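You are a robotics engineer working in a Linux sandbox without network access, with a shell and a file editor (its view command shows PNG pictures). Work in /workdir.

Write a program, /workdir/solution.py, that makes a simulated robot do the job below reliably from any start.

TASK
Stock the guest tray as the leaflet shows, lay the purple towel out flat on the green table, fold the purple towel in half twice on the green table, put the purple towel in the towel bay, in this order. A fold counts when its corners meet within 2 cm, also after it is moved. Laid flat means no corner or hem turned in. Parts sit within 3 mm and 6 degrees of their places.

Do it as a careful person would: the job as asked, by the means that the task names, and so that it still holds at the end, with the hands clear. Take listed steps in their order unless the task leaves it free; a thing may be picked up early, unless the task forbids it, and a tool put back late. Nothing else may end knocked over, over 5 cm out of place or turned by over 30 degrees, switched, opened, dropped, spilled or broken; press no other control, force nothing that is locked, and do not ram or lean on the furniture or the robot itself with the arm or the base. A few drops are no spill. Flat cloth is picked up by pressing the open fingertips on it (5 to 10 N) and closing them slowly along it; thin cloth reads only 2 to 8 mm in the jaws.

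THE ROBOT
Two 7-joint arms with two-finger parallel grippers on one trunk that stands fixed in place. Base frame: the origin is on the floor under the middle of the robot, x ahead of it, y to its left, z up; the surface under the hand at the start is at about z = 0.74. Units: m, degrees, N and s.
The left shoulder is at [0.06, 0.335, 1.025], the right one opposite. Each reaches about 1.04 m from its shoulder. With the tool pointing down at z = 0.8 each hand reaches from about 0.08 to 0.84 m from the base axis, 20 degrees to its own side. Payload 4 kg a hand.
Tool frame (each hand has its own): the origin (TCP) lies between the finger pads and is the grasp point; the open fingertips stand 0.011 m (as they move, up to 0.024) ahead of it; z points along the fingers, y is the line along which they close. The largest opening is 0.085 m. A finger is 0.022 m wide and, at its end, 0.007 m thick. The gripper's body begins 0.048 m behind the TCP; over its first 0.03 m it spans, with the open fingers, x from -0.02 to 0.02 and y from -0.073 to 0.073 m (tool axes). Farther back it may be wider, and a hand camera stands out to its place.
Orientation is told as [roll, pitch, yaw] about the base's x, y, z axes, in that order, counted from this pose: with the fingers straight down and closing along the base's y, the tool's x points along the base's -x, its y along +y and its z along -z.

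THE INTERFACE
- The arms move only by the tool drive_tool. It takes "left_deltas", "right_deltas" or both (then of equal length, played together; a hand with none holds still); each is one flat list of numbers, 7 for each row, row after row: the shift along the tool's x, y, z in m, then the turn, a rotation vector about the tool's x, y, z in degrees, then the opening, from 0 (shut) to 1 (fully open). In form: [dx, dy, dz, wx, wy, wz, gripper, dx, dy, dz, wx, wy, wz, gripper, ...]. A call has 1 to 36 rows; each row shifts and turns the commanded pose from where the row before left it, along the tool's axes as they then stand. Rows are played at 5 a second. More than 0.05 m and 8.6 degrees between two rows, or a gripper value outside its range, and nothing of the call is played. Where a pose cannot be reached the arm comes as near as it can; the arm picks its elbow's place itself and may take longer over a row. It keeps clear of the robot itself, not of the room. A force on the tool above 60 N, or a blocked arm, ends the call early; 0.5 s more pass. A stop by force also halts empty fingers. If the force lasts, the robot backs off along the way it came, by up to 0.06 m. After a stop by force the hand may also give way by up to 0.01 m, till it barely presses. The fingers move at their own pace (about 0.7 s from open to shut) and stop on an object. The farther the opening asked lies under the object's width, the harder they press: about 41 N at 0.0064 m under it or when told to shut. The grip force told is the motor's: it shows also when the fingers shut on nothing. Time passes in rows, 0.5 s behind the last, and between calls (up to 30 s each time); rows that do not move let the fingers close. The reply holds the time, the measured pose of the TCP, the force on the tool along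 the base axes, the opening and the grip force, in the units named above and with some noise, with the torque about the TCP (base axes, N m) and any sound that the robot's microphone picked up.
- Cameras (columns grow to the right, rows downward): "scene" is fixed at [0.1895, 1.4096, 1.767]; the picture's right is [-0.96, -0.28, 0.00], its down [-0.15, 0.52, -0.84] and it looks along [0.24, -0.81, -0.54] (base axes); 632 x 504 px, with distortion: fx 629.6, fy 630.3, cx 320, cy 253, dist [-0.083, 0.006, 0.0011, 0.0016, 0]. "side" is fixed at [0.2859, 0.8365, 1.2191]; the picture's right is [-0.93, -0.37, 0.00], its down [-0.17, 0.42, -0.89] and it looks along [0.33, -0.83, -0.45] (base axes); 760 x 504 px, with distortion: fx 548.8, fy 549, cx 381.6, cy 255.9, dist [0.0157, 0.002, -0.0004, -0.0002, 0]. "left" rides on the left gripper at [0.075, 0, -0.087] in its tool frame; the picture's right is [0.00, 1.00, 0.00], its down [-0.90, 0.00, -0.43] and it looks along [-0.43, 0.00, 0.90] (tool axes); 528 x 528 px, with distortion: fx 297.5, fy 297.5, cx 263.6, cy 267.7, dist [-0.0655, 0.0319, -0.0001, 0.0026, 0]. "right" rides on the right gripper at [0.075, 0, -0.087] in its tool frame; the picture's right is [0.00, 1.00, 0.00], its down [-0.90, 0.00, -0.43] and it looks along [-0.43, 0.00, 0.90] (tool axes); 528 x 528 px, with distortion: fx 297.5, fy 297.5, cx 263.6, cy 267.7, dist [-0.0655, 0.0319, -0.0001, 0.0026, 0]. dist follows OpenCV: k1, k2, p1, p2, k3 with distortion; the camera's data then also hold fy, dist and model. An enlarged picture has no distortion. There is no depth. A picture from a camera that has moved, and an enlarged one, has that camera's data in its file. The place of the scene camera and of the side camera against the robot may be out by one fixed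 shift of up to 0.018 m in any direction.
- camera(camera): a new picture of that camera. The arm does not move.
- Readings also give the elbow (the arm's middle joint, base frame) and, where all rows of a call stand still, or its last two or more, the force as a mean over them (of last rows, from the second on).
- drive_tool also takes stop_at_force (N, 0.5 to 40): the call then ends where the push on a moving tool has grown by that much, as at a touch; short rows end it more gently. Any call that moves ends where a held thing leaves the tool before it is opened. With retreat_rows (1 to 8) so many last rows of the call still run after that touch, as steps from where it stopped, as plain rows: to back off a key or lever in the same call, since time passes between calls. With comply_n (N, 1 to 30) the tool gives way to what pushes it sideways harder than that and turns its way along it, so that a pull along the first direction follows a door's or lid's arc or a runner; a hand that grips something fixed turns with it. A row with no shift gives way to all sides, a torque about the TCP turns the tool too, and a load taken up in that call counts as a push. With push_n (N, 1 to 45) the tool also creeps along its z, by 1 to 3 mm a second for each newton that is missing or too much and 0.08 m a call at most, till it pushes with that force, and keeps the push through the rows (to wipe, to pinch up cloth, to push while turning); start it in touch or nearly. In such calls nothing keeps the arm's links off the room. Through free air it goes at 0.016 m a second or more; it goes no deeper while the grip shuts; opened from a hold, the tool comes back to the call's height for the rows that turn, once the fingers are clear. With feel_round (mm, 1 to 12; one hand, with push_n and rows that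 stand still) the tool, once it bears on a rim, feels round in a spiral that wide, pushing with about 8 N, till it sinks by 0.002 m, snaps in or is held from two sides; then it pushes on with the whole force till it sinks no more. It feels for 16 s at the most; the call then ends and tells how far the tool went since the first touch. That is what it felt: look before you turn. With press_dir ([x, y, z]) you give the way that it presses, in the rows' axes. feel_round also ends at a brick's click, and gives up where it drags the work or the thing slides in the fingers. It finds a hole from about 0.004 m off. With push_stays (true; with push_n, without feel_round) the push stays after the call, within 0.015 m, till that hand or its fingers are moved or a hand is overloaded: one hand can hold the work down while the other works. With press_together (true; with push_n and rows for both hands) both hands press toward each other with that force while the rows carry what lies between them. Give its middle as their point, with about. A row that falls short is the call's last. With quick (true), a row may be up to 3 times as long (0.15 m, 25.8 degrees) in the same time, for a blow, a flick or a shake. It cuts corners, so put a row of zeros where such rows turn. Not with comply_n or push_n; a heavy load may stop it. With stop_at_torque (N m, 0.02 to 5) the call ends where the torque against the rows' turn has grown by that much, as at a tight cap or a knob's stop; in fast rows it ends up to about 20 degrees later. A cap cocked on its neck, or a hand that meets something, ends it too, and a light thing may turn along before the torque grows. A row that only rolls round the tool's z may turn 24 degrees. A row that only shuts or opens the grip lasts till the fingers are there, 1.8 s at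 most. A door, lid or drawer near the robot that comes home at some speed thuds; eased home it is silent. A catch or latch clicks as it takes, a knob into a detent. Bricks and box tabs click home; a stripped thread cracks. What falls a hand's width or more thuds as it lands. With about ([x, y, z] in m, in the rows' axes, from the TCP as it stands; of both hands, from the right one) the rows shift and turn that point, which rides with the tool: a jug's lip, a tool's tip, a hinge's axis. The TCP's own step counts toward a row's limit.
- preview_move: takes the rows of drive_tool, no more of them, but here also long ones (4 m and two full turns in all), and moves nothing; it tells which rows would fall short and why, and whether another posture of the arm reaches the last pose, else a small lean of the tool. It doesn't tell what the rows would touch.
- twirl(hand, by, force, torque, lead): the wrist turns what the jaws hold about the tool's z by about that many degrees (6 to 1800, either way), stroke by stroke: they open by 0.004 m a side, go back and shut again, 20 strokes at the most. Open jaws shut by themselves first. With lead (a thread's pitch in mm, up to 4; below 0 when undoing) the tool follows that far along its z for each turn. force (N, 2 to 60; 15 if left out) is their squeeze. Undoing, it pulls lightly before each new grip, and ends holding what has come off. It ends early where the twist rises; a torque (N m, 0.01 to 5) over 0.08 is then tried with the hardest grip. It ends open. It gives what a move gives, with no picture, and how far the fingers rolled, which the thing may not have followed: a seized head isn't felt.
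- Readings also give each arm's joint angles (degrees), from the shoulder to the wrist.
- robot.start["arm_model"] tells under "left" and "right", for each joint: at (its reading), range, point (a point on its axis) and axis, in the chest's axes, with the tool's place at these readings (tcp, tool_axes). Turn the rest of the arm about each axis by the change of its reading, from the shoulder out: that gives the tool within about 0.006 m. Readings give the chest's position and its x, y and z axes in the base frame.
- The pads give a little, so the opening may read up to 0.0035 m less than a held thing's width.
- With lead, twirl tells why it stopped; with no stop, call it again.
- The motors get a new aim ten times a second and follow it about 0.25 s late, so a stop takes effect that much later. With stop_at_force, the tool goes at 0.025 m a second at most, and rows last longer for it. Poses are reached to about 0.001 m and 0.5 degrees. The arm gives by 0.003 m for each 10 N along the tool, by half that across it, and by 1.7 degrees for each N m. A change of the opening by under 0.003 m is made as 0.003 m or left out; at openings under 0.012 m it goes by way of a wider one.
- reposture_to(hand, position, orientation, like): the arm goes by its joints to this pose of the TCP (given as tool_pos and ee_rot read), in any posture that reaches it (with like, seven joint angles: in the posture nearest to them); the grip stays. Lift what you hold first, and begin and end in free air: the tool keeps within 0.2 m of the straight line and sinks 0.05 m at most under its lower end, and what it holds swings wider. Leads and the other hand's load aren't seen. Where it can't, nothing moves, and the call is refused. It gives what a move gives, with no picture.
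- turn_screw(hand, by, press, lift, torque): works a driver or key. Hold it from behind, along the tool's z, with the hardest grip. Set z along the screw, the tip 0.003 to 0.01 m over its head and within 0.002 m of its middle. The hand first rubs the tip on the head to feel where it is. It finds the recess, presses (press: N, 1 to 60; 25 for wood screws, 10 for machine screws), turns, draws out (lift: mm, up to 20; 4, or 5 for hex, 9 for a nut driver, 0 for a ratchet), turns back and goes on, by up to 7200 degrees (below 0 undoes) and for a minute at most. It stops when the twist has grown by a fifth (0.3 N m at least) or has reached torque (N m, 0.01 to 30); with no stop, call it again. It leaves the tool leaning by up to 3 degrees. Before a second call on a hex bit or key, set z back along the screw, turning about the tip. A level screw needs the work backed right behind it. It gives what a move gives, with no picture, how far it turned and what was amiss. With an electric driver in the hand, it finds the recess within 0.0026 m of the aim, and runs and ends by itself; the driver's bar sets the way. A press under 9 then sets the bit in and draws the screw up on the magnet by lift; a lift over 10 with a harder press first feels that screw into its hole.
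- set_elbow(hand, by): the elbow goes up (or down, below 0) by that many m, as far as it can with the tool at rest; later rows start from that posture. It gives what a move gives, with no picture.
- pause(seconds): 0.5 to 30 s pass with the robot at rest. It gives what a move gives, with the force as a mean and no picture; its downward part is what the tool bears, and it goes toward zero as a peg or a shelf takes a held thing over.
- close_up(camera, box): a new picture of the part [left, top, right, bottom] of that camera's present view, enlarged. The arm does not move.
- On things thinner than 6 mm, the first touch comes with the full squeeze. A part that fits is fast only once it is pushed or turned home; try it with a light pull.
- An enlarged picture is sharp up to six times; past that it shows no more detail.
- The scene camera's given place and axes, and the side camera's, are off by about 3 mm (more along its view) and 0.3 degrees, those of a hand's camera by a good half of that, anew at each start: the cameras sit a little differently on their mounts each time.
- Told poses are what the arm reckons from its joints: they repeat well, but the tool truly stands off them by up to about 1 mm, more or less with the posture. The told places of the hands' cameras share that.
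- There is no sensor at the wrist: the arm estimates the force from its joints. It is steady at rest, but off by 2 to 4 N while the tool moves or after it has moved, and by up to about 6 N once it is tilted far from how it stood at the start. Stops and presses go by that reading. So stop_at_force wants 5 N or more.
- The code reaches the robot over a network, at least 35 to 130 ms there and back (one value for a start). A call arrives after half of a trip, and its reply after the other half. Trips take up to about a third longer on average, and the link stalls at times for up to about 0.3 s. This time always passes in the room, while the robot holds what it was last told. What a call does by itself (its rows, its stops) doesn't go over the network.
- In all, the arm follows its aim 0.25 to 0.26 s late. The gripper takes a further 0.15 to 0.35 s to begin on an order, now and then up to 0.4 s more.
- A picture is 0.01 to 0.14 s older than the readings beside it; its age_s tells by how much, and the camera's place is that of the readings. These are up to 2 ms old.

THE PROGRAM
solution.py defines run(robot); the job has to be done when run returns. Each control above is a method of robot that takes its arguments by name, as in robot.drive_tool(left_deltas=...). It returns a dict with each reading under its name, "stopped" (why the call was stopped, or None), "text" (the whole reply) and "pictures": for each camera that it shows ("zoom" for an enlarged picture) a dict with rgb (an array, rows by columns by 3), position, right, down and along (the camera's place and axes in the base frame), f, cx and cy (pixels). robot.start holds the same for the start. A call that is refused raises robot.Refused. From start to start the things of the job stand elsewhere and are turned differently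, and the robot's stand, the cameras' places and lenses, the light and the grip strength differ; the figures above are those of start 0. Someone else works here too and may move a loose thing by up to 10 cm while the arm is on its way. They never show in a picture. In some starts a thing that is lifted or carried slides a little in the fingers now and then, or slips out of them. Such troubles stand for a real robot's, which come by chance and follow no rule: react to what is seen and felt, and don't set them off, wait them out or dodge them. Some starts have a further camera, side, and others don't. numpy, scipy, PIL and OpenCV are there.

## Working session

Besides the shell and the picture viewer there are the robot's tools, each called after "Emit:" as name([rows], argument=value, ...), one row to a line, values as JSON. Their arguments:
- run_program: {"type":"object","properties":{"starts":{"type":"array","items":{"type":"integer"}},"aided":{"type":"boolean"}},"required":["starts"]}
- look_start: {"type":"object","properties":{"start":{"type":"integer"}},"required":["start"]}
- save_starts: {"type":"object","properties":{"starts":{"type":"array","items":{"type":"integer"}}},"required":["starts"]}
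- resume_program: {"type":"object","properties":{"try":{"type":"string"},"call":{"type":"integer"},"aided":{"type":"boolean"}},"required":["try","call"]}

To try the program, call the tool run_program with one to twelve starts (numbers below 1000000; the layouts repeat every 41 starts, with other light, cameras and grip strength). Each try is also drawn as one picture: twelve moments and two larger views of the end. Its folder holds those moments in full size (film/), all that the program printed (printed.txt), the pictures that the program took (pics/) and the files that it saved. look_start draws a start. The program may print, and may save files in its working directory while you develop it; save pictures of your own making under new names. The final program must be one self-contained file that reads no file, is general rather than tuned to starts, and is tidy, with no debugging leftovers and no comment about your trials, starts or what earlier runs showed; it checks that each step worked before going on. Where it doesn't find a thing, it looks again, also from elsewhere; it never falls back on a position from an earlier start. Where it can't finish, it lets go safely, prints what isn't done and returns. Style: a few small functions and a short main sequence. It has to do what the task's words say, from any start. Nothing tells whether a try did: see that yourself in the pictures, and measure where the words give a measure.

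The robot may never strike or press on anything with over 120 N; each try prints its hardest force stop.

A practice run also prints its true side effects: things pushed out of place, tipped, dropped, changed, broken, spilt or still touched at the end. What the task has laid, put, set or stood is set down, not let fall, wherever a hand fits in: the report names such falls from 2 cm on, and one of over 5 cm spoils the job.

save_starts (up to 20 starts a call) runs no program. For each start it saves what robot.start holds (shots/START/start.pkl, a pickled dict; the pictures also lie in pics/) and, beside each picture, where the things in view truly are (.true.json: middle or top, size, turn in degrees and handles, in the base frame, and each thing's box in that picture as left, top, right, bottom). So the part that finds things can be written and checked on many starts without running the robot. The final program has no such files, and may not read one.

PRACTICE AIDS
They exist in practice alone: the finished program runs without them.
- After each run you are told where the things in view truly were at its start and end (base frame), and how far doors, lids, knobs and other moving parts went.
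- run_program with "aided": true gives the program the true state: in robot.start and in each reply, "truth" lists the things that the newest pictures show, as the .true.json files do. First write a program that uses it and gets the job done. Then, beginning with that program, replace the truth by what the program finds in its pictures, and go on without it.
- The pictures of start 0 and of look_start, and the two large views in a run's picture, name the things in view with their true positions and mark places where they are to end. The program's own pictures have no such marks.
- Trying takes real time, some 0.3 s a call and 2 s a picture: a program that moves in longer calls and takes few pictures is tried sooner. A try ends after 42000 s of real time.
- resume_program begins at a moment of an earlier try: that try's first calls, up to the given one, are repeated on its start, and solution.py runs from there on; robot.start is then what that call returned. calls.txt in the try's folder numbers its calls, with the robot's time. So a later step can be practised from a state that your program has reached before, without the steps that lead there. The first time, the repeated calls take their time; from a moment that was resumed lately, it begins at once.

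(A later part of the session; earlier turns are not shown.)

View /workdir/view/a.png

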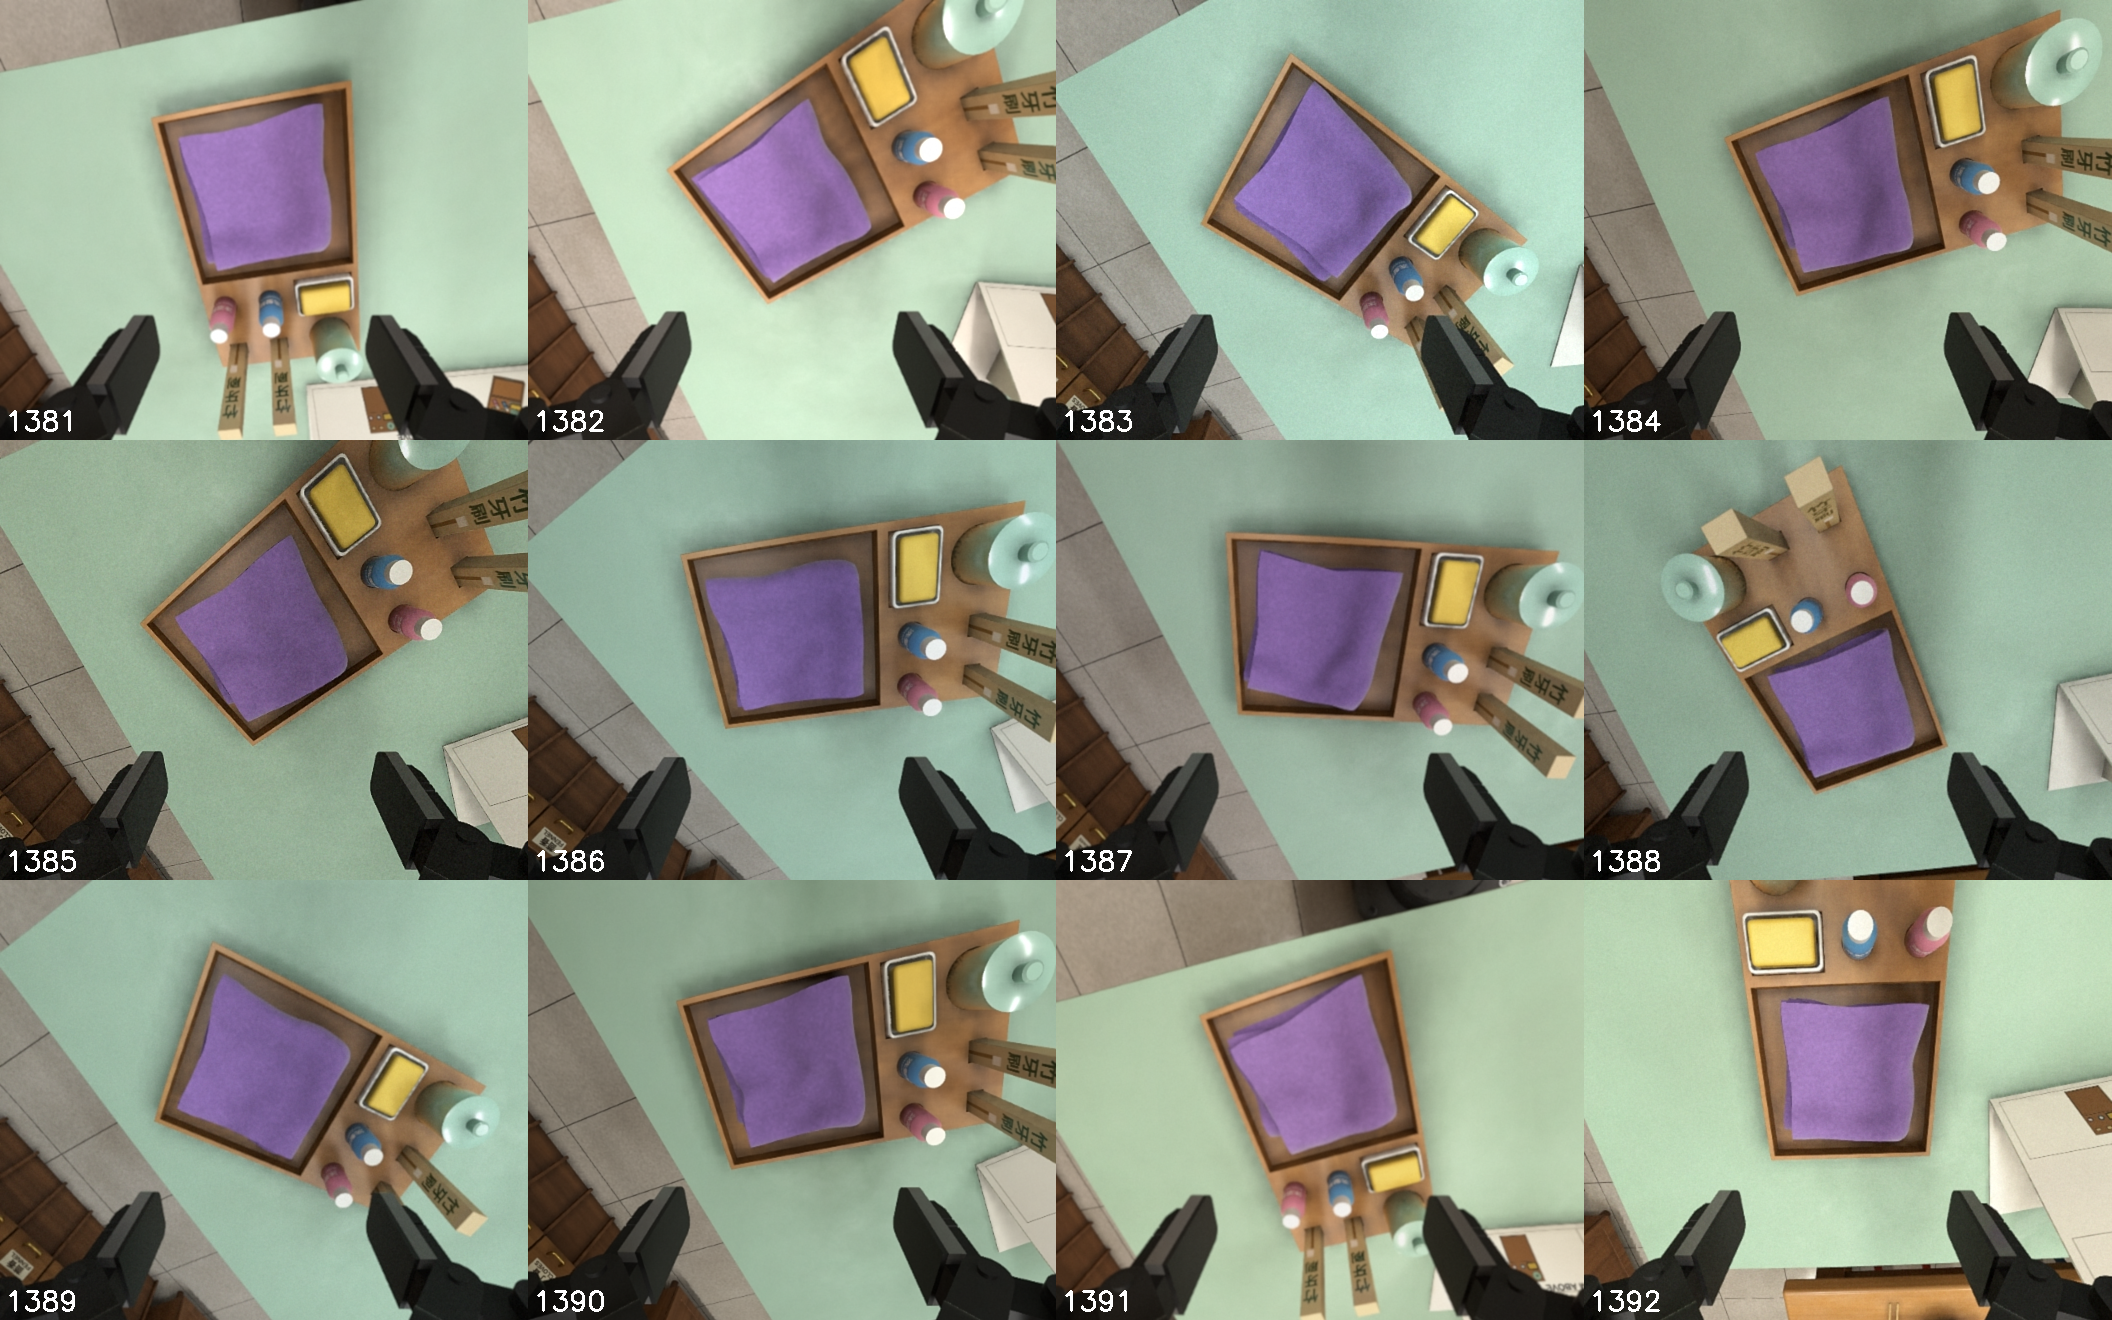

